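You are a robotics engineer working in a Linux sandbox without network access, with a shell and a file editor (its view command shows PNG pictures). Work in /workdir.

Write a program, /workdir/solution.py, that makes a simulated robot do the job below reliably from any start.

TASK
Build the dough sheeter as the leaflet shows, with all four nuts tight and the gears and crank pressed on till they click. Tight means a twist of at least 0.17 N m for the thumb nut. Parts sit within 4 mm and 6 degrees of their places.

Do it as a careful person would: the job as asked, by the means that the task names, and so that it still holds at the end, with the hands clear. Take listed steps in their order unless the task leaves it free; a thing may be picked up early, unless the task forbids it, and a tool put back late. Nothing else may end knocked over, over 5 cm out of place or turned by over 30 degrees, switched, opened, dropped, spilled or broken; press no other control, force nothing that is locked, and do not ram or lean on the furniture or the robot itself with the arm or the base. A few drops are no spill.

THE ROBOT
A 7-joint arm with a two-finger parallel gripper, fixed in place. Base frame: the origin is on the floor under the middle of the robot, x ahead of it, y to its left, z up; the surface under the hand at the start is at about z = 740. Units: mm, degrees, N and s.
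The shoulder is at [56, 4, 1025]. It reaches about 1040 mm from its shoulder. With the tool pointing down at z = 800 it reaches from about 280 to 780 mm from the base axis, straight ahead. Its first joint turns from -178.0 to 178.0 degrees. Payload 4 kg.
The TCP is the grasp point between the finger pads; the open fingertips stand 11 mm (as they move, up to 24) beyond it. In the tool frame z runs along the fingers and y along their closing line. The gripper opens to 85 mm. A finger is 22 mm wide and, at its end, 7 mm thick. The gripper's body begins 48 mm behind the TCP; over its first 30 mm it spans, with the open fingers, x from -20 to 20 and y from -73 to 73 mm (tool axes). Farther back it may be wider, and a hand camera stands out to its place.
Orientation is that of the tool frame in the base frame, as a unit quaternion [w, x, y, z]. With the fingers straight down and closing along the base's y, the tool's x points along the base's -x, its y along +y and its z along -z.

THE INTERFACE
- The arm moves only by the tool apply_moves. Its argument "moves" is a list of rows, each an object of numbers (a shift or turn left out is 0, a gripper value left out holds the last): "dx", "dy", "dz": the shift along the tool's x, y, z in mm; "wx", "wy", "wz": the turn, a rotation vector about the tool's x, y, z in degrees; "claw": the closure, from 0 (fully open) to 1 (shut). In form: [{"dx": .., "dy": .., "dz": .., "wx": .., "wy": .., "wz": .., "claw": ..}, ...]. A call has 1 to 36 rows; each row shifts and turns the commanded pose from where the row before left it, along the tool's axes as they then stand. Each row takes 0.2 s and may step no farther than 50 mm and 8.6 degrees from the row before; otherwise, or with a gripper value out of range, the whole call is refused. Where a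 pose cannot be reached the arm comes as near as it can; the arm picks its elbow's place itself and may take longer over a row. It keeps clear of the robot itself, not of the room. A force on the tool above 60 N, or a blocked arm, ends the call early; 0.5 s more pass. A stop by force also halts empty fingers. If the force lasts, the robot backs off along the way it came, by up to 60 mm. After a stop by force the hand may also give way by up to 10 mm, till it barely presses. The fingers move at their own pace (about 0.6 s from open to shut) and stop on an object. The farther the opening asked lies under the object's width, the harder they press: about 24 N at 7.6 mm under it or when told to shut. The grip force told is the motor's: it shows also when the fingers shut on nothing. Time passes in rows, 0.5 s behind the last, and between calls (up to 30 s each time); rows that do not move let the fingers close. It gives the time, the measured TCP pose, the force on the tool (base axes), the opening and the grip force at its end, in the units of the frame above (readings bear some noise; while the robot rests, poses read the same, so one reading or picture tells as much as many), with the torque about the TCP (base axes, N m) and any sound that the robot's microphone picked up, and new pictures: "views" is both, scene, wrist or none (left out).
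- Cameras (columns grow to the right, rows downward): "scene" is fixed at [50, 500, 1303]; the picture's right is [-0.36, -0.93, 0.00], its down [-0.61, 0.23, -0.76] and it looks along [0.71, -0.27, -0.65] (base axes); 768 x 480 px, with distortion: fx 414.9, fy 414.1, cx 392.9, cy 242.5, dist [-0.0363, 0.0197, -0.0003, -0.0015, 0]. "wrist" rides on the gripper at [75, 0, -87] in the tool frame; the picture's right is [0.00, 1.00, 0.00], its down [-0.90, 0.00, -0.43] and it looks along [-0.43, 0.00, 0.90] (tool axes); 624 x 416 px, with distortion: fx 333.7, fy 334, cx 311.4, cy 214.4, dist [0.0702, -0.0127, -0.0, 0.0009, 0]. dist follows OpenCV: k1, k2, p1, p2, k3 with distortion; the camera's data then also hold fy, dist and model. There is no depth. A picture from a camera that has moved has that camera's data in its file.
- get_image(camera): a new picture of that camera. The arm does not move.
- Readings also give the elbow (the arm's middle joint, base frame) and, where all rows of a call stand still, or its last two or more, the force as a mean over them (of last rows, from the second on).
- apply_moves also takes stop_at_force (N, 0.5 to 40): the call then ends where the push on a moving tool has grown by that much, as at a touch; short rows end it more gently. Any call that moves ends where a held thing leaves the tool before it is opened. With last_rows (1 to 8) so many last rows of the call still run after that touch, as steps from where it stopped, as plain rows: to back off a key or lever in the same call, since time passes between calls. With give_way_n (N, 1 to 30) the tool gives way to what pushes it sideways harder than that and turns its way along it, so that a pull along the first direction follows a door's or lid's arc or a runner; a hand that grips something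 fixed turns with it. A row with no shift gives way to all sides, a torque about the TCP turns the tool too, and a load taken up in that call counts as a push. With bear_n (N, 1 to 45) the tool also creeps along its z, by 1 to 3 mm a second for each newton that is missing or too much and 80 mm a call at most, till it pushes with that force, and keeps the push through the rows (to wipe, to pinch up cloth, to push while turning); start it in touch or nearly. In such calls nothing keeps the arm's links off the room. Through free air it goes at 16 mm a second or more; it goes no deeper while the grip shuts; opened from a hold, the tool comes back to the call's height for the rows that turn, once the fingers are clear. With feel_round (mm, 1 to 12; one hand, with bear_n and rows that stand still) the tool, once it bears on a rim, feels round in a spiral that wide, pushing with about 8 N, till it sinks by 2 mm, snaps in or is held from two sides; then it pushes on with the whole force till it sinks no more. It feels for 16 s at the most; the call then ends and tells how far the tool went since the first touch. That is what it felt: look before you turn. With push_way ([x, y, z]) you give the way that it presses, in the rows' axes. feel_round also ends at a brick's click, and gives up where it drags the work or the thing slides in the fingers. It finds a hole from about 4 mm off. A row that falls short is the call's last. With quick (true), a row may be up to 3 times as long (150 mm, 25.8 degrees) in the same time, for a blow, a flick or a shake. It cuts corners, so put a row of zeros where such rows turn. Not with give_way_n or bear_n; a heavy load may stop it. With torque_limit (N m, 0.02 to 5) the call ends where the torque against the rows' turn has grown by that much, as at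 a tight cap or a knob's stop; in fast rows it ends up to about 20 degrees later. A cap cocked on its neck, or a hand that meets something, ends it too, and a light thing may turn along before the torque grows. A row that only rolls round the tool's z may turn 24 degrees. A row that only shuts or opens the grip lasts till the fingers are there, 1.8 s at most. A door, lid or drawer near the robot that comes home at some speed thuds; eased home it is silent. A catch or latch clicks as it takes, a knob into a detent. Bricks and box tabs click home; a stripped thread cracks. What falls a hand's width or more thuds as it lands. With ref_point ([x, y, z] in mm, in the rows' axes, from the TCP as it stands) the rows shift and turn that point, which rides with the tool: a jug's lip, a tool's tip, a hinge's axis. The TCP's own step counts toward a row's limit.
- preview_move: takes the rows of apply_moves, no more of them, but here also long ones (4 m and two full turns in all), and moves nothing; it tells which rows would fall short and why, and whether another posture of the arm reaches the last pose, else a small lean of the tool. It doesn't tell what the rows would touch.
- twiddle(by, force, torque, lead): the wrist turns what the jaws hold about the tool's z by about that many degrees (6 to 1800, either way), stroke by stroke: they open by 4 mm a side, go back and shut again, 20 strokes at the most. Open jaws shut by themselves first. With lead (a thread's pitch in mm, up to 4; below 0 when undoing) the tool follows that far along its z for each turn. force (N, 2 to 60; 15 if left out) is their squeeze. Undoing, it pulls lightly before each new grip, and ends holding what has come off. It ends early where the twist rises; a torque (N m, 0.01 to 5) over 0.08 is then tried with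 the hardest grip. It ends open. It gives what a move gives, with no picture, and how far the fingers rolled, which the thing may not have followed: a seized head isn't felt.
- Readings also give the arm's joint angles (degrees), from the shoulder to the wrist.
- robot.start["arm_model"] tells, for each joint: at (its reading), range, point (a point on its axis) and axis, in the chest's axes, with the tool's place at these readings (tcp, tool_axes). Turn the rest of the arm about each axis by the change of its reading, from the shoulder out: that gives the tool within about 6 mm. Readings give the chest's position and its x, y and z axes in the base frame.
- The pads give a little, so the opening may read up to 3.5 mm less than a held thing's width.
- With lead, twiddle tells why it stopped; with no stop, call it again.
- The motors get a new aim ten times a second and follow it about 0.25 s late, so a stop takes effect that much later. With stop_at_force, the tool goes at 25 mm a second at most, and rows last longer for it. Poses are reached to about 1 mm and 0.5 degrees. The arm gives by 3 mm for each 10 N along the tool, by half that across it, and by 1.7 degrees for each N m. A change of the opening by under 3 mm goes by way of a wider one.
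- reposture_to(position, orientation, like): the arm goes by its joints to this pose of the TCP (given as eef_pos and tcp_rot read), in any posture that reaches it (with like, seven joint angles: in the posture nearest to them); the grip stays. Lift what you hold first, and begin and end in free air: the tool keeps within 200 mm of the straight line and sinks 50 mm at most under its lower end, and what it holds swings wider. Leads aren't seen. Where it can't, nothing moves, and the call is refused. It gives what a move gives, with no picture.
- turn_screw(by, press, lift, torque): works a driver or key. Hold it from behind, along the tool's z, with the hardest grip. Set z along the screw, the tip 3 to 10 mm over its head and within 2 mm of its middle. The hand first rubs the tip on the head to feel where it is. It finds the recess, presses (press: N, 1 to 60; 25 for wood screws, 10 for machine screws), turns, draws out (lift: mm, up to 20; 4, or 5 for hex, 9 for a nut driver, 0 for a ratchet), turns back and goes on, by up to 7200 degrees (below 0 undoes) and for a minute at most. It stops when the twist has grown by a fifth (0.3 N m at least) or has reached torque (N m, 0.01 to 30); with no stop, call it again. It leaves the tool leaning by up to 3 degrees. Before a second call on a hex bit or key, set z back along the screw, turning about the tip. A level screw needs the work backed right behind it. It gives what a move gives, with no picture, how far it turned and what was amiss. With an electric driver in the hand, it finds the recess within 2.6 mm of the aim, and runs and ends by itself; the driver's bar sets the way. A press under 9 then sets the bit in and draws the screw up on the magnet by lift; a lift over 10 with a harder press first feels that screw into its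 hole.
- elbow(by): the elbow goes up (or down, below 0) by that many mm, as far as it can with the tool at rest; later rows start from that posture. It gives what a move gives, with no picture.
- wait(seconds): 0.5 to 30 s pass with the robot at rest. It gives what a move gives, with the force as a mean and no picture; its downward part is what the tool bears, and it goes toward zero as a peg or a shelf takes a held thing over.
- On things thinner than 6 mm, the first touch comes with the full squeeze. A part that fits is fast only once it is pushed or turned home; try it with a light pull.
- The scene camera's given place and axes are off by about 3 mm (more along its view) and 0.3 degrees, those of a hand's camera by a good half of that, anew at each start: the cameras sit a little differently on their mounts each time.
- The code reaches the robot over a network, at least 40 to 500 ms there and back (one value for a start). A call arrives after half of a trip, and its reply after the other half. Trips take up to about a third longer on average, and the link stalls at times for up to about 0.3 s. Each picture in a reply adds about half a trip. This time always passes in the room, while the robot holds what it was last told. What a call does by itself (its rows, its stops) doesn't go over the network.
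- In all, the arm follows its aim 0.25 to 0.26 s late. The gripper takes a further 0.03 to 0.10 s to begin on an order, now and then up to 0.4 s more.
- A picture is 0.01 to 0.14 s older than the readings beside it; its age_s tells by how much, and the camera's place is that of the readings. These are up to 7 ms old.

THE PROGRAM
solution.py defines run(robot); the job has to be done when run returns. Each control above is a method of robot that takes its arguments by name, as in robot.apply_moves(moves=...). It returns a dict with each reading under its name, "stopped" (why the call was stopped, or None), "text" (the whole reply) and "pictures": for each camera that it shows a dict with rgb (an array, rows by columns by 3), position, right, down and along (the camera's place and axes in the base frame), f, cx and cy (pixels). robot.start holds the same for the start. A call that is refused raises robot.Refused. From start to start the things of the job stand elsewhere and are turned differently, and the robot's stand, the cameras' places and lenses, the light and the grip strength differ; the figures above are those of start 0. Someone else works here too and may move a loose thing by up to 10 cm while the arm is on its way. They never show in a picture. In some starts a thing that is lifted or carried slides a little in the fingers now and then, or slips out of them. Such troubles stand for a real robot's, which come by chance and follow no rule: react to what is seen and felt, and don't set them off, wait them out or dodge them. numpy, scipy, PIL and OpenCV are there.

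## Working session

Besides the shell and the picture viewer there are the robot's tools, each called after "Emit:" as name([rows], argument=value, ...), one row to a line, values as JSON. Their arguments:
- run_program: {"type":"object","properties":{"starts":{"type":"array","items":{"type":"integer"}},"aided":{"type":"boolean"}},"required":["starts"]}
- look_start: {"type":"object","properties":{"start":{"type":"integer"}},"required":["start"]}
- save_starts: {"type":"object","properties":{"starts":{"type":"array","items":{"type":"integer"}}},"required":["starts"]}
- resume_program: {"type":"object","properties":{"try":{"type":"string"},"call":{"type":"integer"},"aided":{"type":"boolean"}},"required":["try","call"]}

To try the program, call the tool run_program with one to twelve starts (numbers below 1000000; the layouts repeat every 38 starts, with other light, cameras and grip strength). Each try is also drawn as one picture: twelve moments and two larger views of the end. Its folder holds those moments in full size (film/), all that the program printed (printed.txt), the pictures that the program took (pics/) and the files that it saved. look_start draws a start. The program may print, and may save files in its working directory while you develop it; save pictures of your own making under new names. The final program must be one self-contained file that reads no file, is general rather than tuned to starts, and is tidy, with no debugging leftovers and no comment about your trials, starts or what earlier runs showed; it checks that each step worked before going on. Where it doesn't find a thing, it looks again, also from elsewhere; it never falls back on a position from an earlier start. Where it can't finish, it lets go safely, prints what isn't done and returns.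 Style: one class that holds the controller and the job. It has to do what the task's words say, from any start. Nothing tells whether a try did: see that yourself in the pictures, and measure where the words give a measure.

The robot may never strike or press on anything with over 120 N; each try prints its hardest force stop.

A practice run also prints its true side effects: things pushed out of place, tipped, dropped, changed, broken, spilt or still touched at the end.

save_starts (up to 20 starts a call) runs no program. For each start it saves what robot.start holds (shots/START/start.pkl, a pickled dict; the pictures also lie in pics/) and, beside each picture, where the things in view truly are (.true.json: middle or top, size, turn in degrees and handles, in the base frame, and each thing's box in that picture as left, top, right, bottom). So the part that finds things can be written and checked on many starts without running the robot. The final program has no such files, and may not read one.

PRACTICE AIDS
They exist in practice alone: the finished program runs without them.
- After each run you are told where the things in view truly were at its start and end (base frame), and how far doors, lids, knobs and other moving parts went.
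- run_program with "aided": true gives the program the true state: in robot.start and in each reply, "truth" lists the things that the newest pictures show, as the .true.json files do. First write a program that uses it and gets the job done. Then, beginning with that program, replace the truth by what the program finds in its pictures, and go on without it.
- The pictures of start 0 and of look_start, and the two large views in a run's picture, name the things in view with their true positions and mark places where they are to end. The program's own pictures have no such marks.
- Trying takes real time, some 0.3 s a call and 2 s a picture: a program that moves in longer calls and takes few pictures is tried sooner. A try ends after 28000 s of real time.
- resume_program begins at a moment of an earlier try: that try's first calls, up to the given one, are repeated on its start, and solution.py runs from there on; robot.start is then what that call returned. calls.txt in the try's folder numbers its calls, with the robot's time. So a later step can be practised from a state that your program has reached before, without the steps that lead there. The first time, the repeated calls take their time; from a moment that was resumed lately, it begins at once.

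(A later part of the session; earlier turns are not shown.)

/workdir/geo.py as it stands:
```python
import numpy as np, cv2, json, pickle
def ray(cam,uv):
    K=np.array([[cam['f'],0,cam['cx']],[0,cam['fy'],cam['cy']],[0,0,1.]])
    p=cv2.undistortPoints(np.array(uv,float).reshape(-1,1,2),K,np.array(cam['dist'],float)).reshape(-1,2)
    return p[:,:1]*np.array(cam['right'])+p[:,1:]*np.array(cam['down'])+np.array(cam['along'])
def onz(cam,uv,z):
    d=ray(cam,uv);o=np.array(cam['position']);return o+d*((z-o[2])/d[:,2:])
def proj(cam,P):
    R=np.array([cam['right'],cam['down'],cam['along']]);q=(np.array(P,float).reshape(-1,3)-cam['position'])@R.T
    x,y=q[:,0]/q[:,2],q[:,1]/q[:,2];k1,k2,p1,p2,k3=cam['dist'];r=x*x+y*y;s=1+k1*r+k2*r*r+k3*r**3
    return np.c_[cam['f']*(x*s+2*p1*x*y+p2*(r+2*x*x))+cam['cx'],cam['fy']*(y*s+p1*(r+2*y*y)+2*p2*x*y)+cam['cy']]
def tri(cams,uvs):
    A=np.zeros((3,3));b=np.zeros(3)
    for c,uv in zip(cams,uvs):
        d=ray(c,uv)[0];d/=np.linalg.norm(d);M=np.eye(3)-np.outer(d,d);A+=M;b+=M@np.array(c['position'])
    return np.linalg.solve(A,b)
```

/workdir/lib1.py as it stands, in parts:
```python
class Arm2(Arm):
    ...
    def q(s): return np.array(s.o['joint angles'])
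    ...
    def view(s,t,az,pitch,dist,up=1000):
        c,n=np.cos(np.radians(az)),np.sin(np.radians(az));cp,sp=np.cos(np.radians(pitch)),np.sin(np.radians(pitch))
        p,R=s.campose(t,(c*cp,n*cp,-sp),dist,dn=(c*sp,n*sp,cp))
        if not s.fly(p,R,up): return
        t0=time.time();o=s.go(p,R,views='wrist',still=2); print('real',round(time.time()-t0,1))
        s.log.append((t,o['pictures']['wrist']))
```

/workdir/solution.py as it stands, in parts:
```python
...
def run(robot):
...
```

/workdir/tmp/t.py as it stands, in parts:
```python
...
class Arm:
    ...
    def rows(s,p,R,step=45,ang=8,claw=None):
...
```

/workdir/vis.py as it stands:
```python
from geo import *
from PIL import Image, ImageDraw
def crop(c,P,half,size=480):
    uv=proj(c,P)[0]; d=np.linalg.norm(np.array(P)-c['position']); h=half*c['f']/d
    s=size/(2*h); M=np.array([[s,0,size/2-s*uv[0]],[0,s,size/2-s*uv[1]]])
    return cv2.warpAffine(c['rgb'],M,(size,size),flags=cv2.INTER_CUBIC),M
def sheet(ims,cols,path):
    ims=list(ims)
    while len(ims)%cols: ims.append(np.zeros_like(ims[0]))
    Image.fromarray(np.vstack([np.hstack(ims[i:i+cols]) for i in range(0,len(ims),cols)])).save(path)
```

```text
truly, at the start (base frame, mm): sheeter base middle [347.0, 21.0, 821.0], turned -68.0 degrees; slotted cheek middle [575.0, 196.0, 800.0], turned -81.0 degrees; cap bar middle [396.0, 561.0, 748.0], turned -39.0 degrees; low bronze bearing middle [530.0, 46.0, 750.0], turned -83.0 degrees; gap block middle [288.0, 200.0, 761.0], turned 41.0 degrees; top bearing middle [604.0, 79.0, 757.0], turned -88.0 degrees; slotted cheek middle [423.0, 204.0, 800.0], turned -61.0 degrees; cap bar middle [471.0, 303.0, 748.0], turned -161.0 degrees; low bronze bearing middle [288.0, 428.0, 750.0], turned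 2.0 degrees; gap block middle [272.0, 275.0, 761.0], turned -131.0 degrees; top bearing middle [532.0, 370.0, 757.0], turned -16.0 degrees; white roller middle [460.0, -288.0, 766.0], turned -180.0 degrees; steel roller middle [531.0, -295.0, 766.0], turned 180.0 degrees; feed bridge middle [365.0, -430.0, 785.0], turned -71.0 degrees; thumb nut middle [443.0, 391.0, 748.0], turned -148.0 degrees; thumb nut middle [684.0, 425.0, 748.0], turned -108.0 degrees
truly, at the end (base frame, mm): sheeter base middle [347.0, 21.0, 821.0], turned -68.0 degrees; slotted cheek middle [575.0, 196.0, 800.0], turned -81.0 degrees; cap bar middle [396.0, 561.0, 748.0], turned -39.0 degrees; low bronze bearing middle [530.0, 46.0, 750.0], turned -83.0 degrees; gap block middle [288.0, 200.0, 761.0], turned 41.0 degrees; top bearing middle [604.0, 79.0, 757.0], turned -88.0 degrees; slotted cheek middle [423.0, 204.0, 800.0], turned -61.0 degrees; cap bar middle [471.0, 303.0, 748.0], turned -161.0 degrees; low bronze bearing middle [288.0, 428.0, 750.0], turned 2.0 degrees; gap block middle [272.0, 275.0, 761.0], turned -131.0 degrees; top bearing middle [532.0, 370.0, 757.0], turned -16.0 degrees; white roller middle [460.0, -288.0, 766.0], turned -180.0 degrees; steel roller middle [531.0, -295.0, 766.0], turned 180.0 degrees; feed bridge middle [365.0, -430.0, 785.0], turned -71.0 degrees; thumb nut middle [443.0, 391.0, 748.0], turned -148.0 degrees; thumb nut middle [684.0, 425.0, 748.0], turned -108.0 degrees
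, 108.5]
go [ 299.2  462.7 1039.2] err [ 1.79 -0.81 -0.71] [0.19 0.02 0.17] F [0.4, 0.2, 0.5] w 85.2 t 16.5 q [48.7, 34.1, 1.0, 66.2, -24.8, 88.4, 111.0]
go [ 404.   391.1 1039.2] err [ 0.66 -0.6  -2.01] [ 0.07 -0.08  0.29] F [-0.4, 0.3, -0.6] w 85.2 t 18.4 q [36.4, 34.0, 3.9, 66.4, -26.1, 88.7, 112.0]
go [ 488.4  296.2 1039.2] err [ 0.46 -0.95  0.49] [ 0.2  -0.23  0.01] F [0.3, 0.7, 0.3] w 85.2 t 20.3 q [25.1, 33.9, 9.1, 66.4, -28.9, 89.8, 113.6]
go [ 547.4  183.8 1039.2] err [-0.18  0.9   0.99] [-0.04 -0.08  0.01] F [-0.5, -0.6, 0.8] w 85.2 t 22.0 q [14.1, 34.0, 14.4, 66.5, -31.3, 90.9, 115.0]
go [ 577.4   60.4 1039.2] err [0.53 0.07 0.19] [ 0.23 -0.01  0.06] F [-0.3, -0.5, -0.2] w 85.2 t 24.0 q [2.2, 34.5, 18.8, 66.5, -33.8, 92.0, 116.8]
go [ 576.6  -66.5 1039.2] err [-0.72 -1.07  0.09] [ 0.11 -0.19  0.05] F [0.3, 0.1, 0.3] w 85.2 t 25.9 q [-9.7, 34.6, 23.0, 66.9, -35.7, 92.8, 118.4]
go [ 545.2 -189.5 1039.2] err [-0.48 -0.47 -1.61] [-0.07 -0.02  0.06] F [0.1, 0.0, -0.4] w 85.2 t 27.6 q [-21.4, 35.1, 27.2, 67.2, -37.7, 93.5, 119.8]
go [ 484.9 -301.3 1039.2] err [ 1.19  0.68 -2.11] [ 0.12 -0.    0.19] F [0.4, 1.0, 0.4] w 85.2 t 29.3 q [-33.2, 36.0, 31.5, 66.9, -40.0, 95.1, 121.0]
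go [ 399.4 -395.1 1039.2] err [ 0.99  1.52 -2.21] [ 0.2  -0.02  0.  ] F [-0.4, -0.2, -0.2] w 85.2 t 31.2 q [-45.8, 36.2, 34.2, 67.4, -41.2, 95.5, 121.8]
go [ 293.7 -465.5 1039.2] err [ 3.46  1.1  -1.81] [ 0.18 -0.21 -0.03] F [-0.5, 0.3, 0.2] w 85.2 t 33.1 q [-57.5, 37.0, 38.8, 67.5, -43.8, 96.9, 123.2]
RESYNC time: 33.1
eef_pos: [297.2, -464.4, 1037.4]
tcp_rot: [-0.058, 0.942, 0.252, 0.215]
force: [-0.5, 0.3, 0.2]
moment: [0.01, 0.01, 0.0]
gripper_width: 85.2
finger_force: 0.0
joint angles: [-57.5, 37.0, 38.8, 67.5, -43.8, 96.9, 123.2]
elbow: [189.0, -215.5, 1359.2]
joints allow a turn about the tool's z of: [310.0, -60.0]
chest position: [0.1, -0.1, 1025.0]
chest axes: [[1.0, 0.0, 0.0], [0.0, 1.0, 0.0], [0.0, 0.0, 1.0]]
repost [   6.    3.    0.  117.    8.   63. -116.] [   9.    3.    3.  117.    7.   63. -115.] dq 239.0 dt 13.2 real 8.2 [ 0.4 -0.5 -0.4]
go [339.8  -4.5 979.8] err [ 0.43 -0.47 -0.41] [0.29 0.26 0.31] F [-0.3, 0.8, -0.3] w 85.2 t 47.6 q [9.0, 3.1, 3.1, 117.2, 7.3, 62.9, -115.0]
go [373.5  22.9 979.8] err [-0.27  0.16  0.39] [-0.05 -0.01  0.06] F [-0.1, -0.4, -1.0] w 85.2 t 51.8 q [6.6, 0.2, 2.5, 120.1, 0.2, 52.2, 0.0]
go [336.1  45.2 979.8] err [ 0.17 -0.41  0.09] [-0.06 -0.04  0.12] F [1.0, -0.7, -0.5] w 85.2 t 56.0 q [4.0, 2.8, 2.8, 117.4, -7.8, 63.0, 116.8]

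start 4: the program ran to its end; ended at 49 s after 17 calls; force stops 0; side effects: none; picture: runs/009_start4/film.png
truly, at the start (base frame, mm): sheeter base middle [573.0, -5.0, 821.0], turned 90.0 degrees; slotted cheek middle [584.0, 171.0, 800.0], turned -74.0 degrees; cap bar middle [670.0, 386.0, 748.0], turned 140.0 degrees; low bronze bearing middle [409.0, 132.0, 750.0], turned 4.0 degrees; gap block middle [426.0, 278.0, 761.0], turned -51.0 degrees; top bearing middle [317.0, 228.0, 757.0], turned -31.0 degrees; slotted cheek middle [484.0, 385.0, 800.0], turned -95.0 degrees; cap bar middle [420.0, 514.0, 748.0], turned -170.0 degrees; low bronze bearing middle [336.0, 52.0, 750.0], turned 169.0 degrees; gap block middle [363.0, 506.0, 761.0], turned 109.0 degrees; top bearing middle [289.0, 447.0, 757.0], turned 168.0 degrees; white roller middle [510.0, -238.0, 766.0], turned -180.0 degrees; steel roller middle [581.0, -245.0, 766.0], turned 180.0 degrees; feed bridge middle [383.0, -265.0, 785.0], turned 49.0 degrees; thumb nut middle [310.0, 325.0, 748.0], turned 176.0 degrees; thumb nut middle [507.0, 542.0, 748.0], turned 44.0 degrees
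truly, at the end (base frame, mm): sheeter base middle [573.0, -5.0, 821.0], turned 90.0 degrees; slotted cheek middle [584.0, 171.0, 800.0], turned -74.0 degrees; cap bar middle [670.0, 386.0, 748.0], turned 140.0 degrees; low bronze bearing middle [409.0, 132.0, 750.0], turned 4.0 degrees; gap block middle [426.0, 278.0, 761.0], turned -51.0 degrees; top bearing middle [317.0, 228.0, 757.0], turned -31.0 degrees; slotted cheek middle [484.0, 385.0, 800.0], turned -95.0 degrees; cap bar middle [420.0, 514.0, 748.0], turned -170.0 degrees; low bronze bearing middle [336.0, 52.0, 750.0], turned 169.0 degrees; gap block middle [363.0, 506.0, 761.0], turned 109.0 degrees; top bearing middle [289.0, 447.0, 757.0], turned 168.0 degrees; white roller middle [510.0, -238.0, 766.0], turned -180.0 degrees; steel roller middle [581.0, -245.0, 766.0], turned 180.0 degrees; feed bridge middle [383.0, -265.0, 785.0], turned 49.0 degrees; thumb nut middle [310.0, 325.0, 748.0], turned 176.0 degrees; thumb nut middle [507.0, 542.0, 748.0], turned 44.0 degrees
go [ 381.3  327.7 1030. ] err [-0.2 -0.1  0.4] [ 0.11 -0.11  0.  ] F [-0.5, -1.0, -0.2] w 85.5 t 1.0 q [39.8, 21.8, -8.2, 82.5, 3.1, 75.8, 131.8]
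repost [ 62.  34.   0.  66. -24.  88. 110.] [ 61.  34.  -3.  66. -22.  88. 109.] dq 27.0 dt 2.5 real 1.9 [-0.3  0.1 -0.4]
go [ 180.2  506.8 1039.2] err [ 0.04 -0.33  0.19] [0.03 0.05 0.23] F [0.6, 0.3, 0.2] w 85.5 t 4.9 q [60.7, 34.2, -3.3, 65.9, -22.6, 87.9, 109.2]
go [ 299.2  462.7 1039.2] err [-0.51 -0.61  0.89] [ 0.05 -0.09  0.21] F [1.1, -0.7, 0.0] w 85.5 t 7.0 q [49.1, 33.8, 1.4, 66.3, -24.9, 88.5, 110.8]
go [ 404.   391.1 1039.2] err [0.26 0.2  0.09] [ 0.01 -0.03 -0.07] F [-0.3, -1.0, 0.0] w 85.5 t 9.1 q [36.7, 33.9, 4.3, 66.2, -26.3, 88.9, 111.6]
go [ 488.4  296.2 1039.2] err [-0.54 -0.05 -0.01] [-0.1   0.16  0.12] F [-0.5, 0.6, -0.2] w 85.5 t 11.2 q [25.4, 34.1, 9.4, 66.2, -28.9, 90.2, 113.4]
go [ 547.4  183.8 1039.2] err [ 0.12  0.5  -0.31] [ 0.12 -0.08  0.16] F [-0.1, 0.6, 0.0] w 85.5 t 13.3 q [13.9, 34.2, 14.2, 66.4, -31.4, 90.9, 115.3]
go [ 577.4   60.4 1039.2] err [ 0.53 -0.13  0.59] [ 0.06 -0.04  0.14] F [-0.3, 0.1, -0.4] w 85.5 t 15.4 q [2.4, 34.5, 19.1, 66.3, -33.7, 92.1, 116.9]
go [ 576.6  -66.5 1039.2] err [ 0.78 -0.67  1.19] [-0.12 -0.07 -0.09] F [0.2, 0.3, -0.3] w 85.5 t 17.4 q [-10.3, 34.6, 21.6, 66.4, -35.0, 92.6, 117.5]
go [ 545.2 -189.5 1039.2] err [-0.38 -0.57  0.49] [ 0.08 -0.15 -0.21] F [-1.3, -0.9, -0.2] w 85.5 t 19.5 q [-22.2, 35.0, 26.0, 66.9, -37.3, 93.6, 119.2]
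go [ 484.9 -301.3 1039.2] err [-1.01 -0.02  0.99] [ 0.01 -0.16 -0.11] F [0.0, 0.6, -1.3] w 85.5 t 21.6 q [-33.9, 35.4, 30.4, 67.1, -39.3, 94.8, 120.5]
go [ 399.4 -395.1 1039.2] err [ 0.69 -0.18 -0.71] [ 0.07 -0.07  0.08] F [-0.8, -1.5, 0.3] w 85.5 t 23.7 q [-45.6, 36.4, 34.9, 66.9, -41.6, 96.1, 122.1]
go [ 293.7 -465.5 1039.2] err [ 0.46 -0.8  -0.51] [ 0.04 -0.13 -0.05] F [0.4, -0.2, 0.1] w 85.5 t 25.6 q [-57.7, 37.2, 39.2, 67.0, -43.9, 97.4, 123.5]
repost [   1.   31.    0.   77.    7.   75. -113.] [   2.   31.    2.   77.    6.   74. -113.] dq 237.0 dt 13.2 real 9.0 [-0.1  0.  -0.2]
go [563.7 -29.8 979.8] err [-0.08 -0.05 -0.31] [ 0.07 -0.29  0.09] F [-0.1, -0.1, 0.2] w 85.5 t 40.4 q [1.7, 31.2, 1.7, 77.0, 6.3, 74.4, -112.6]
go [599.5  -5.3 979.8] err [-0.54 -0.04 -0.31] [-0.08  0.   -0.02] F [-0.6, 0.7, 0.5] w 85.5 t 44.7 q [-16.4, 31.5, -26.2, 80.2, 15.8, 64.3, -12.2]
go [564.2  20.  979.8] err [-0.07  0.28  0.29] [ 0.07  0.22 -0.09] F [-0.9, 0.0, 0.1] w 85.5 t 49.1 q [-30.7, 42.9, -56.9, 75.0, 27.6, 79.8, 86.3]
```

```bash
cd /workdir; ls runs; grep -c RESYNC runs/*/printed.txt | tail -12
```

```text
003_start8
004_start8
005_start8
006_start8
007_start8
008_start0
009_start0
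009_start11
009_start12
009_start13
009_start14
009_start2
009_start26
009_start29
009_start31
009_start35
009_start4
009_start5
runs/009_start0/printed.txt:0
runs/009_start11/printed.txt:0
runs/009_start12/printed.txt:1
runs/009_start13/printed.txt:0
runs/009_start14/printed.txt:0
runs/009_start2/printed.txt:0
runs/009_start26/printed.txt:0
runs/009_start29/printed.txt:2
runs/009_start31/printed.txt:0
runs/009_start35/printed.txt:0
runs/009_start4/printed.txt:0
runs/009_start5/printed.txt:4
```

```bash
cd /workdir
python3 - <<'E'
from vis import *
import glob
ims=[]
for s in (29,35):
    fs=sorted(glob.glob(f'runs/009_start{s}/pics/*wrist.png'))[1:12]
    X,Y=np.meshgrid(np.arange(1100,0,-1.5),np.arange(900,-700,-1.5),indexing='ij')
    P=np.c_[X.ravel(),Y.ravel(),np.full(X.size,740.)]
    best=np.full(X.shape,1e9);out=np.zeros(X.shape+(3,),np.uint8)
    for f in fs:
        c=json.load(open(f[:-3]+'json'));im=np.array(Image.open(f).convert('RGB'))
        uv=proj(c,P).astype(np.float32).reshape(*X.shape,2)
        d=np.hypot(X-c['position'][0],Y-c['position'][1])
        ok=(uv[...,0]>0)&(uv[...,0]<623)&(uv[...,1]>0)&(uv[...,1]<255)&(d<best)&(d<600)
        out[ok]=cv2.remap(im,uv[...,0],uv[...,1],cv2.INTER_LINEAR)[ok];best[ok]=d[ok]
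    ims.append(out)
sheet(ims,1,'tmp/a.png')
E
```

```text
(no output)
```

View /workdir/tmp/a.png

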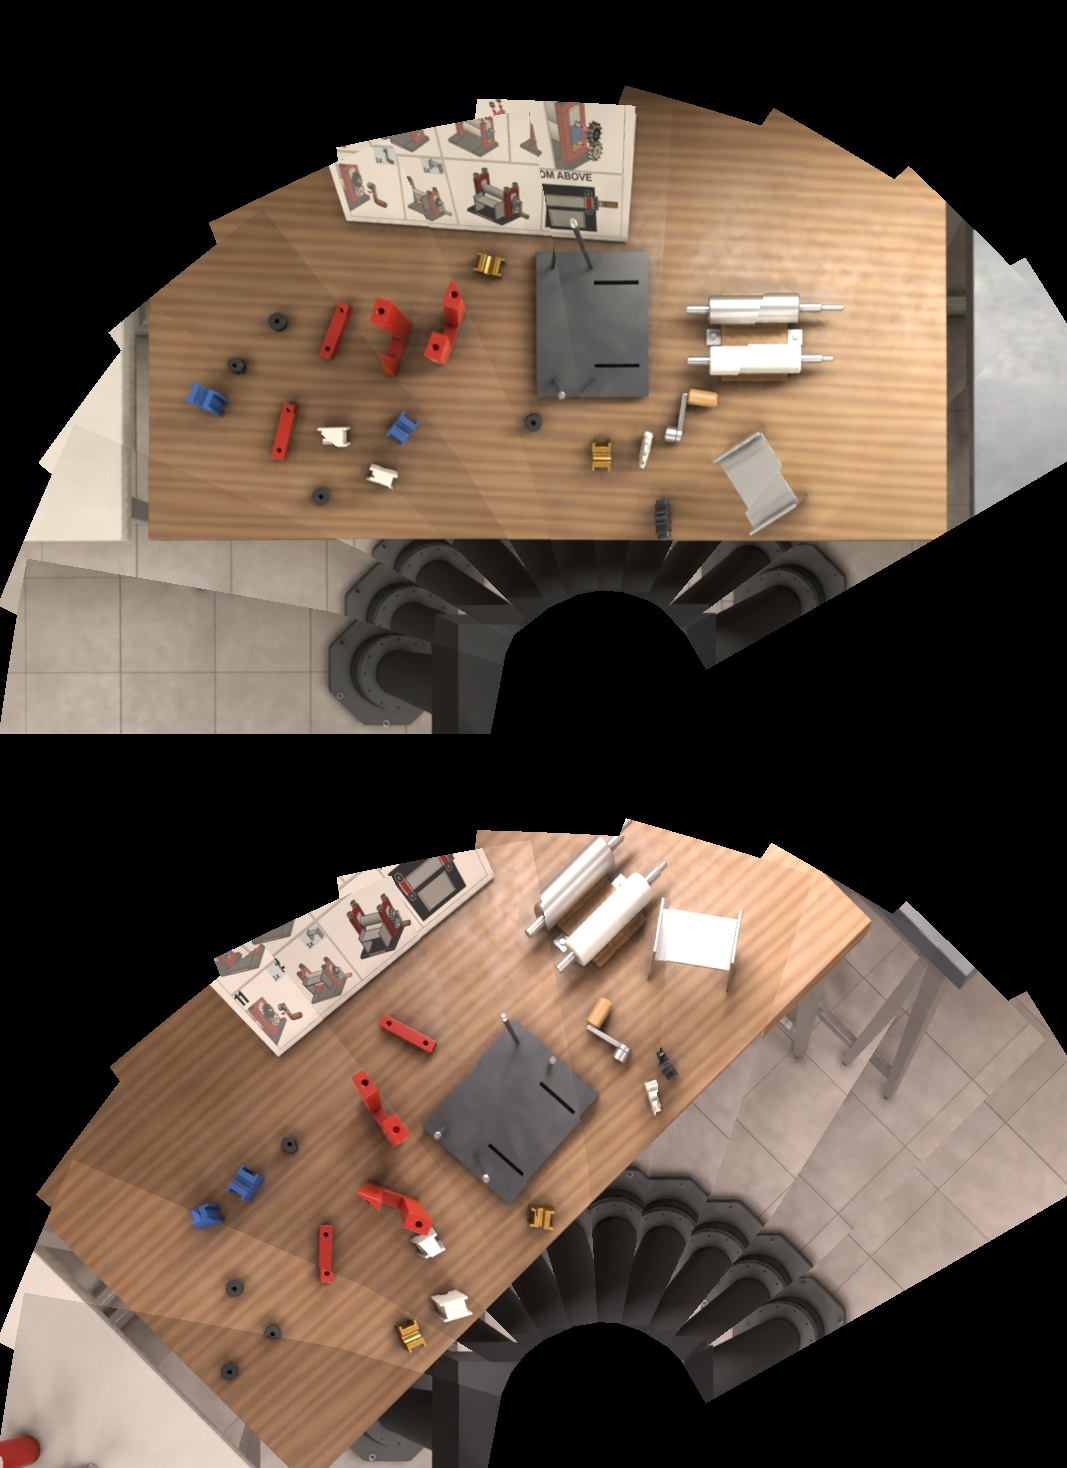

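```bash
cd /workdir; mkdir -p src; cat > src/a_geom.py <<'E'
def unit(v):
    v = np.asarray(v, float)
    return v / np.linalg.norm(v, axis=-1, keepdims=True)


def pose(shift=(0, 0, 0), turn=(0, 0, 0)):
    """4 x 4 pose from a shift and a rotation vector in degrees."""
    T = np.eye(4)
    T[:3, :3] = cv2.Rodrigues(np.radians(np.asarray(turn, float)))[0]
    T[:3, 3] = shift
    return T


def at(x=0.0, y=0.0, z=0.0, yaw=0.0):
    return pose((x, y, z), (0, 0, yaw))


def frame(origin, z, y):
    """Pose whose z axis is z and whose y axis lies nearest to y."""
    z = unit(z)
    x = unit(np.cross(y, z))
    T = np.eye(4)
    T[:3] = np.column_stack([x, np.cross(z, x), z, origin])
    return T


def inv(T):
    U = np.eye(4)
    U[:3, :3] = T[:3, :3].T
    U[:3, 3] = -T[:3, :3].T @ T[:3, 3]
    return U


def put(T, points):
    return np.asarray(points, float) @ T[:3, :3].T + T[:3, 3]


def turn_of(T):
    return Rotation.from_matrix(T[:3, :3]).as_rotvec(degrees=True)


def apart(A, B):
    """Distance and angle between two poses."""
    return np.linalg.norm(A[:3, 3] - B[:3, 3]), np.linalg.norm(turn_of(inv(A) @ B))


def prism(axis, lo, hi, corners, cut=False, radius=None):
    """Convex solid: corners run anticlockwise in the two axes that follow `axis`."""
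    e = np.roll(np.eye(3), -axis, axis=0)
    ring = np.asarray(corners, float) @ e[1:]
    along = unit(np.roll(ring, -1, axis=0) - ring)
    sides = np.cross(along, e[0])
    return Item(axis=e[0], lo=lo, hi=hi, ring=ring, along=along, sides=sides, cut=cut, radius=radius,
                normals=np.vstack([sides, e[0], -e[0]]), offsets=np.r_[(sides * ring).sum(1), hi, -lo])


def box(x, y, z, cut=False):
    """Box from three ranges; a single number is a width about zero."""
    (x0, x1), (y0, y1), (z0, z1) = [(-r / 2, r / 2) if np.isscalar(r) else sorted(r) for r in (x, y, z)]
    return prism(2, z0, z1, [(x0, y0), (x1, y0), (x1, y1), (x0, y1)], cut)


def rod(axis, lo, hi, middle, diameter, cut=False):
    n = 12 if diameter < 11 else 24
    a = (np.arange(n) - 0.5) * 2 * np.pi / n
    corners = np.c_[np.cos(a), np.sin(a)] * diameter / 2 / np.cos(np.pi / n) + middle
    return prism(axis, lo, hi, corners, cut, diameter / 2)


def depth(shape, points):
    """Signed distance, a little short of the true one, from points to a shape (below 0 inside)."""
    d = np.maximum.reduceat(points @ shape.normals.T - shape.offsets, shape.starts, axis=1)
    outer = d[:, ~shape.cut].min(1)
    return np.maximum(outer, -d[:, shape.cut].min(1)) if shape.cut.any() else outer


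def shadowed(shape, points, eye):
    """Which points the shape hides from the eye."""
    gap = shape.offsets + shape.slack - points @ shape.normals.T
    rate = (eye - points) @ shape.normals.T
    t = gap / np.where(np.abs(rate) < 1e-9, 1e-9, rate)
    enter = np.maximum.reduceat(np.where(rate < -1e-9, t, 0), shape.starts, axis=1).clip(0)
    leave = np.minimum.reduceat(np.where(rate >= -1e-9, t, 1), shape.starts, axis=1).clip(None, 1)
    hit = (enter < leave)[:, ~shape.cut]
    for j in np.flatnonzero(shape.cut):
        hit &= (enter[:, ~shape.cut] < enter[:, j:j + 1]) | (leave[:, ~shape.cut] > leave[:, j:j + 1])
    return hit.any(1)


def spread(a, b, step):
    n = max(1, round(np.linalg.norm(b - a) / step))
    return a + (np.arange(n)[:, None] + 0.5) / n * (b - a)


def build(solids, step=2.5):
    """Shape from solids and cuts, with points along its sharp edges and points on its skin."""
    counts = [len(s.offsets) for s in solids]
    cut = np.array([s.cut for s in solids])
    shape = Item(normals=np.vstack([s.normals for s in solids]), offsets=np.concatenate([s.offsets for s in solids]),
                 starts=np.cumsum([0] + counts[:-1]), cut=cut, slack=np.repeat(np.where(cut, 0.15, -0.15), counts),
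                 round=[s for s in solids if s.radius and not s.cut])
    lines = []
    for s in solids:
        for i, (a, b) in enumerate(zip(s.ring, np.roll(s.ring, -1, axis=0))):
            for h in (s.lo, s.hi):
                rim = spread(a, b, 1e3 if s.radius else step) + h * s.axis
                lines.append((rim, s.along[i], s.axis, s.sides[i]))
            foot, u, v = ((a + b) / 2, s.sides[i], s.along[i]) if s.radius else (a, s.along[i], -s.along[i - 1])
            if not s.radius or i % 3 == 0:
                lines.append((spread(foot + s.lo * s.axis, foot + s.hi * s.axis, step), s.axis, u, v))
    points = np.vstack([line[0] for line in lines])
    way, u, v = [np.vstack([np.tile(line[k], (len(line[0]), 1)) for line in lines]) for k in (1, 2, 3)]
    inside = sum(depth(shape, points + 0.1 * (i * u + j * v)) < 0 for i in (1, -1) for j in (1, -1))
    first = np.zeros(len(points), bool)
    first[np.unique(points.round(1), axis=0, return_index=True)[1]] = True
    sharp = (inside % 2 == 1) & first
    shape.points, shape.ways, shape.skin = points[sharp], way[sharp], points[(inside > 0) & (inside < 3) & first]
    shape.low, shape.high = shape.skin.min(0), shape.skin.max(0)
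    shape.middle = (shape.low + shape.high) / 2
    shape.radius = np.linalg.norm(shape.skin - shape.middle, axis=1).max()
    shape.step = step
    return shape


def outline(shape, eye):
    """Points and directions of the edges and round outlines that the shape shows to the eye."""
    points, ways = [shape.points], [shape.ways]
    for s in shape.round:
        middle = s.ring.mean(0)
        out = eye - middle - s.axis * (eye @ s.axis)
        c = s.radius / max(np.linalg.norm(out), 1e-6)
        for side in (1, -1) if c < 1 else ():
            foot = middle + s.radius * (c * unit(out) + side * np.sqrt(1 - c * c) * np.cross(s.axis, unit(out)))
            points.append(spread(foot + s.lo * s.axis, foot + s.hi * s.axis, shape.step))
            ways.append(np.tile(s.axis, (len(points[-1]), 1)))
    points, ways = np.vstack(points), np.vstack(ways)
    seen = ~shadowed(shape, points, eye)
    return points[seen], ways[seen]


def project(view, q):
    """Pixels of points given in the camera's frame."""
    z = np.maximum(q[..., 2], 1.0)
    x, y = (q[..., 0] / z).clip(-1.6, 1.6), (q[..., 1] / z).clip(-1.6, 1.6)
    k1, k2, p1, p2, k3 = view.dist
    r = x * x + y * y
    s = 1 + r * (k1 + r * (k2 + r * k3))
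    return np.stack([view.K[0, 0] * (x * s + 2 * p1 * x * y + p2 * (r + 2 * x * x)) + view.K[0, 2],
                     view.K[1, 1] * (y * s + p1 * (r + 2 * y * y) + 2 * p2 * x * y) + view.K[1, 2]], -1)


def sample(image, uv):
    """Image values at pixel positions given as an array of rows by columns by two."""
    return cv2.remap(image, uv.astype(np.float32), None, cv2.INTER_LINEAR)


def trace(view, uv, normal, reach):
    """Offset along the normal, and contrast, of the picture's best edge near each pixel."""
    s = np.arange(-reach - 1.5, reach + 1.6, 0.5)
    line = uv[:, None] + s[:, None] * normal[:, None]
    side = (normal[:, ::-1] * (1, -1))[:, None]
    profile = sum(sample(view.rgb, line + k * side) for k in (-1, 0, 1)) / 3
    slope = np.linalg.norm(profile[:, 3:] - profile[:, :-3], axis=2)
    s = s[1:-2] + 0.25
    peak = (slope[:, 1:-1] >= slope[:, 2:]) & (slope[:, 1:-1] > slope[:, :-2])
    merit = peak * np.sqrt(slope[:, 1:-1]) * np.exp(-0.7 * (s[1:-1] / reach) ** 2)
    k = merit.argmax(1) + 1
    a, b, c = [slope[np.arange(len(k)), k + j] for j in (-1, 0, 1)]
    return s[k] + (0.25 * (a - c) / np.minimum(a - 2 * b + c, -1e-6)).clip(-0.3, 0.3), b * (merit.max(1) > 0)
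E
cat > dev.py <<'E'
import numpy as np, cv2, json, pickle, glob, time
from types import SimpleNamespace as Item
from scipy.spatial.transform import Rotation
from PIL import Image
exec(open('/workdir/src/a_geom.py').read())
def mkview(c):
    T=np.eye(4);T[:3]=np.column_stack([c['right'],c['down'],c['along'],c['position']]);T[:3,:3]=Rotation.from_matrix(T[:3,:3]).as_matrix()
    return Item(rgb=c['rgb'].astype(np.float32),raw=c['rgb'],K=np.array([[c['f'],0,c['cx']],[0,c['fy'],c['cy']],[0,0,1.]]),dist=np.array(c['dist'],float),given=T)
def loadpic(f):
    c=json.load(open(f[:-3]+'json'));c['rgb']=np.array(Image.open(f).convert('RGB'));return c
def sheet(ims,cols,path):
    ims=list(ims)
    while len(ims)%cols: ims.append(np.zeros_like(ims[0]))
    Image.fromarray(np.vstack([np.hstack(ims[i:i+cols]) for i in range(0,len(ims),cols)])).save(path)
def overlay(v,shape,C,size=500,pad=1.15,col=(0,255,0)):
    P,_=outline(shape,inv(C)[:3,3]);uv=project(v,put(C,P));lo,hi=uv.min(0),uv.max(0);m=(lo+hi)/2;s=size/((hi-lo).max()*pad)
    M=np.array([[s,0,size/2-s*m[0]],[0,s,size/2-s*m[1]]]);im=cv2.warpAffine(v.raw,M,(size,size),flags=cv2.INTER_CUBIC)
    for p in uv*s+M[:,2]: cv2.circle(im,(int(p[0]*16),int(p[1]*16)),20,col,-1,cv2.LINE_AA,4)
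    return im
E
cat > tmp/dims.py <<'E'
exec(open('/workdir/dev.py').read())
# joint fit: camera mount + poses + dimensions
def H(h,seats,d): return [box(d['t'],d['l'],(0,h))]+[box(d['g'],(s*d['web']/2,s*d['l']/2),(0,h),True) for s in(1,-1)]+[rod(0,-d['t']/2,d['t']/2,(0,z),d['seat'],True) for z in seats]
M={
'base':(dict(L=210,W=166,h=12,rx=81,ry0=0,ry1=60,rd=7,top=162,sx=60,sw=6,s0=-70,s1=-4),lambda d:[box(d['L'],d['W'],(0,d['h']))]+[rod(2,d['h'],d['top'],(s*d['rx'],y),d['rd']) for s in(1,-1) for y in(d['ry0'],d['ry1'])]+[box((s*d['sx']-d['sw']/2,s*d['sx']+d['sw']/2),(d['s0'],d['s1']),(d['h']-8,d['h']),True) for s in(1,-1)]),
}
def fingers(v,uv): return (uv[:,1]>255)&((uv[:,0]<205)|(uv[:,0]>420))|(uv[:,0]<6)|(uv[:,1]<6)|(uv[:,0]>617)|(uv[:,1]>409)
def joint(items,dims,make,free,reaches=(6,4,3,2,2,1.5,1.5),mount0=None,fitmount=True,verbose=True):
    # items: list of (T0,[views],group)
    G=1+max(g for _,_,g in items); d0=dict(dims)
    x=np.r_[np.zeros(6*G),np.zeros(4*len(items)),[dims[k] for k in free]]
    if mount0 is not None: x[:6]=mount0
    xp=x.copy();sig=np.r_[np.tile([3,3,3,.3,.3,.3] if fitmount else [1e-4]*6,G),np.tile([9,9,.01,9],len(items)),[5]*len(free)]
    def C(x,i,v):
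        T0,_,g=items[i];m=x[6*g:6*g+6];p=x[6*G+4*i:6*G+4*i+4]
        return inv(v.given@pose(m[:3],m[3:]))@at(*p[:3])@T0@at(yaw=p[3])
    def D(x): return {**d0,**dict(zip(free,x[len(x)-len(free):]))}
    for reach in reaches:
        sh=build(make(D(x)));alt=[]
        for k in free:
            d=D(x);d[k]+=0.02;s2=build(make(d));alt.append(s2)
        A=[];B=[]
        for i,(T0,vs,g) in enumerate(items):
            for v in vs:
                c=C(x,i,v);eye=inv(c)[:3,3];P,W=outline(sh,eye);uv=project(v,put(c,P));ok=~fingers(v,uv);P,W,uv=P[ok],W[ok],uv[ok]
                if not len(P): continue
                t=unit(project(v,put(c,P+.1*W))-uv);n=t[:,::-1]*(1,-1);off,st=trace(v,uv,n,reach)
                J=np.zeros((len(P),len(x)))
                for j in list(range(6*g,6*g+6))+list(range(6*G+4*i,6*G+4*i+4)):
                    y=x.copy();y[j]+=.01;J[:,j]=((project(v,put(C(y,i,v),P))-uv)*n).sum(1)/.01
                for j,s2 in enumerate(alt):
                    P2,_=outline(s2,eye);dd=np.linalg.norm(P[:,None]-P2[None],axis=2);k=dd.argmin(1);Q=np.where(dd.min(1)[:,None]<.06,P2[k],P)
                    J[:,len(x)-len(free)+j]=((project(v,put(c,Q))-uv)*n).sum(1)/.02
                A.append(J);B.append(np.c_[off,st])
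        A=np.vstack(A);B=np.vstack(B);dx=np.zeros(len(x))
        for it in range(5):
            r=B[:,0]-A@dx;w=(B[:,1]/25).clip(0,1)**2/(1+(r/(reach*.25))**2)
            dx=np.linalg.solve(A.T@(A*w[:,None])+np.diag(1/sig**2),A.T@(w*B[:,0])+(xp-x)/sig**2)
        x=x+dx
    if verbose: print('rms',np.sqrt((w*r*r).sum()/w.sum()).round(3),{k:round(float(v),2) for k,v in D(x).items()})
    return x,C,build(make(D(x)))
if __name__=='__main__':
    items=[];S=(0,2,5,11,13,14,26,29,31,35,12,4)
    for g,s in enumerate(S):
        b=[t for t in json.load(open(f'shots/{s}/pics/000_scene.true.json'))['things'] if t['name']=='sheeter base'][0]
        fs=sorted(glob.glob(f'runs/009_start{s}/pics/*wrist.png'))[-3:]
        items.append((at(*b['centre'][:2],740,b['yaw']),[mkview(loadpic(f)) for f in fs],g))
    d,mk=M['base'];x,C,sh=joint(items,d,mk,list(d))
    np.set_printoptions(suppress=True,precision=2);print(np.c_[x[:72].reshape(-1,6),x[72:72+48].reshape(-1,4)])
    sheet([overlay(v,sh,C(x,0,v),700) for v in items[0][1][:2]],2,'tmp/a.png')
E
time python3 tmp/dims.py
```

```text
rms 0.256 {'L': 213.01, 'W': 169.5, 'h': 11.58, 'rx': 83.48, 'ry0': -1.4, 'ry1': 59.68, 'rd': 5.68, 'top': 158.34, 'sx': 61.07, 'sw': 5.69, 's0': -71.18, 's1': -4.66}
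[[ 1.2  -2.73  1.68  0.06  0.14  0.04 -0.95 -0.8   0.    0.14]
 [ 0.1  -1.69  1.74 -0.31  0.13  0.09  0.37 -0.05  0.    0.12]
 [ 0.24  0.72  0.17 -0.25  0.32  0.07  0.21  0.8   0.    0.32]
 [-0.41 -1.72  1.62  0.08 -0.07  0.02  0.2  -0.39  0.   -0.26]
 [-0.2  -1.45 -1.88 -0.    0.01  0.05 -0.11 -0.09 -0.    0.34]
 [-1.21 -1.84  1.14 -0.04 -0.01  0.    0.26 -0.15  0.    0.4 ]
 [ 0.95 -0.17  1.23  0.07 -0.   -0.01 -0.16  0.43  0.   -0.02]
 [-1.53 -2.75 -1.4   0.1   0.24  0.16  0.19 -0.31 -0.    0.27]
 [ 0.21 -1.55  1.32 -0.06  0.08  0.03  0.27  0.49  0.    0.53]
 [ 0.72 -0.84  0.19 -0.16  0.1   0.03 -0.26 -0.18  0.   -0.5 ]
 [-1.46 -0.89 -2.09 -0.16 -0.01  0.03  0.58  0.06 -0.   -0.35]
 [ 0.09 -1.88 -4.27 -0.02  0.03 -0.02 -0.55  0.19 -0.   -0.2 ]]
real	4m4.586s
user	3m52.691s
sys	0m6.797s
```

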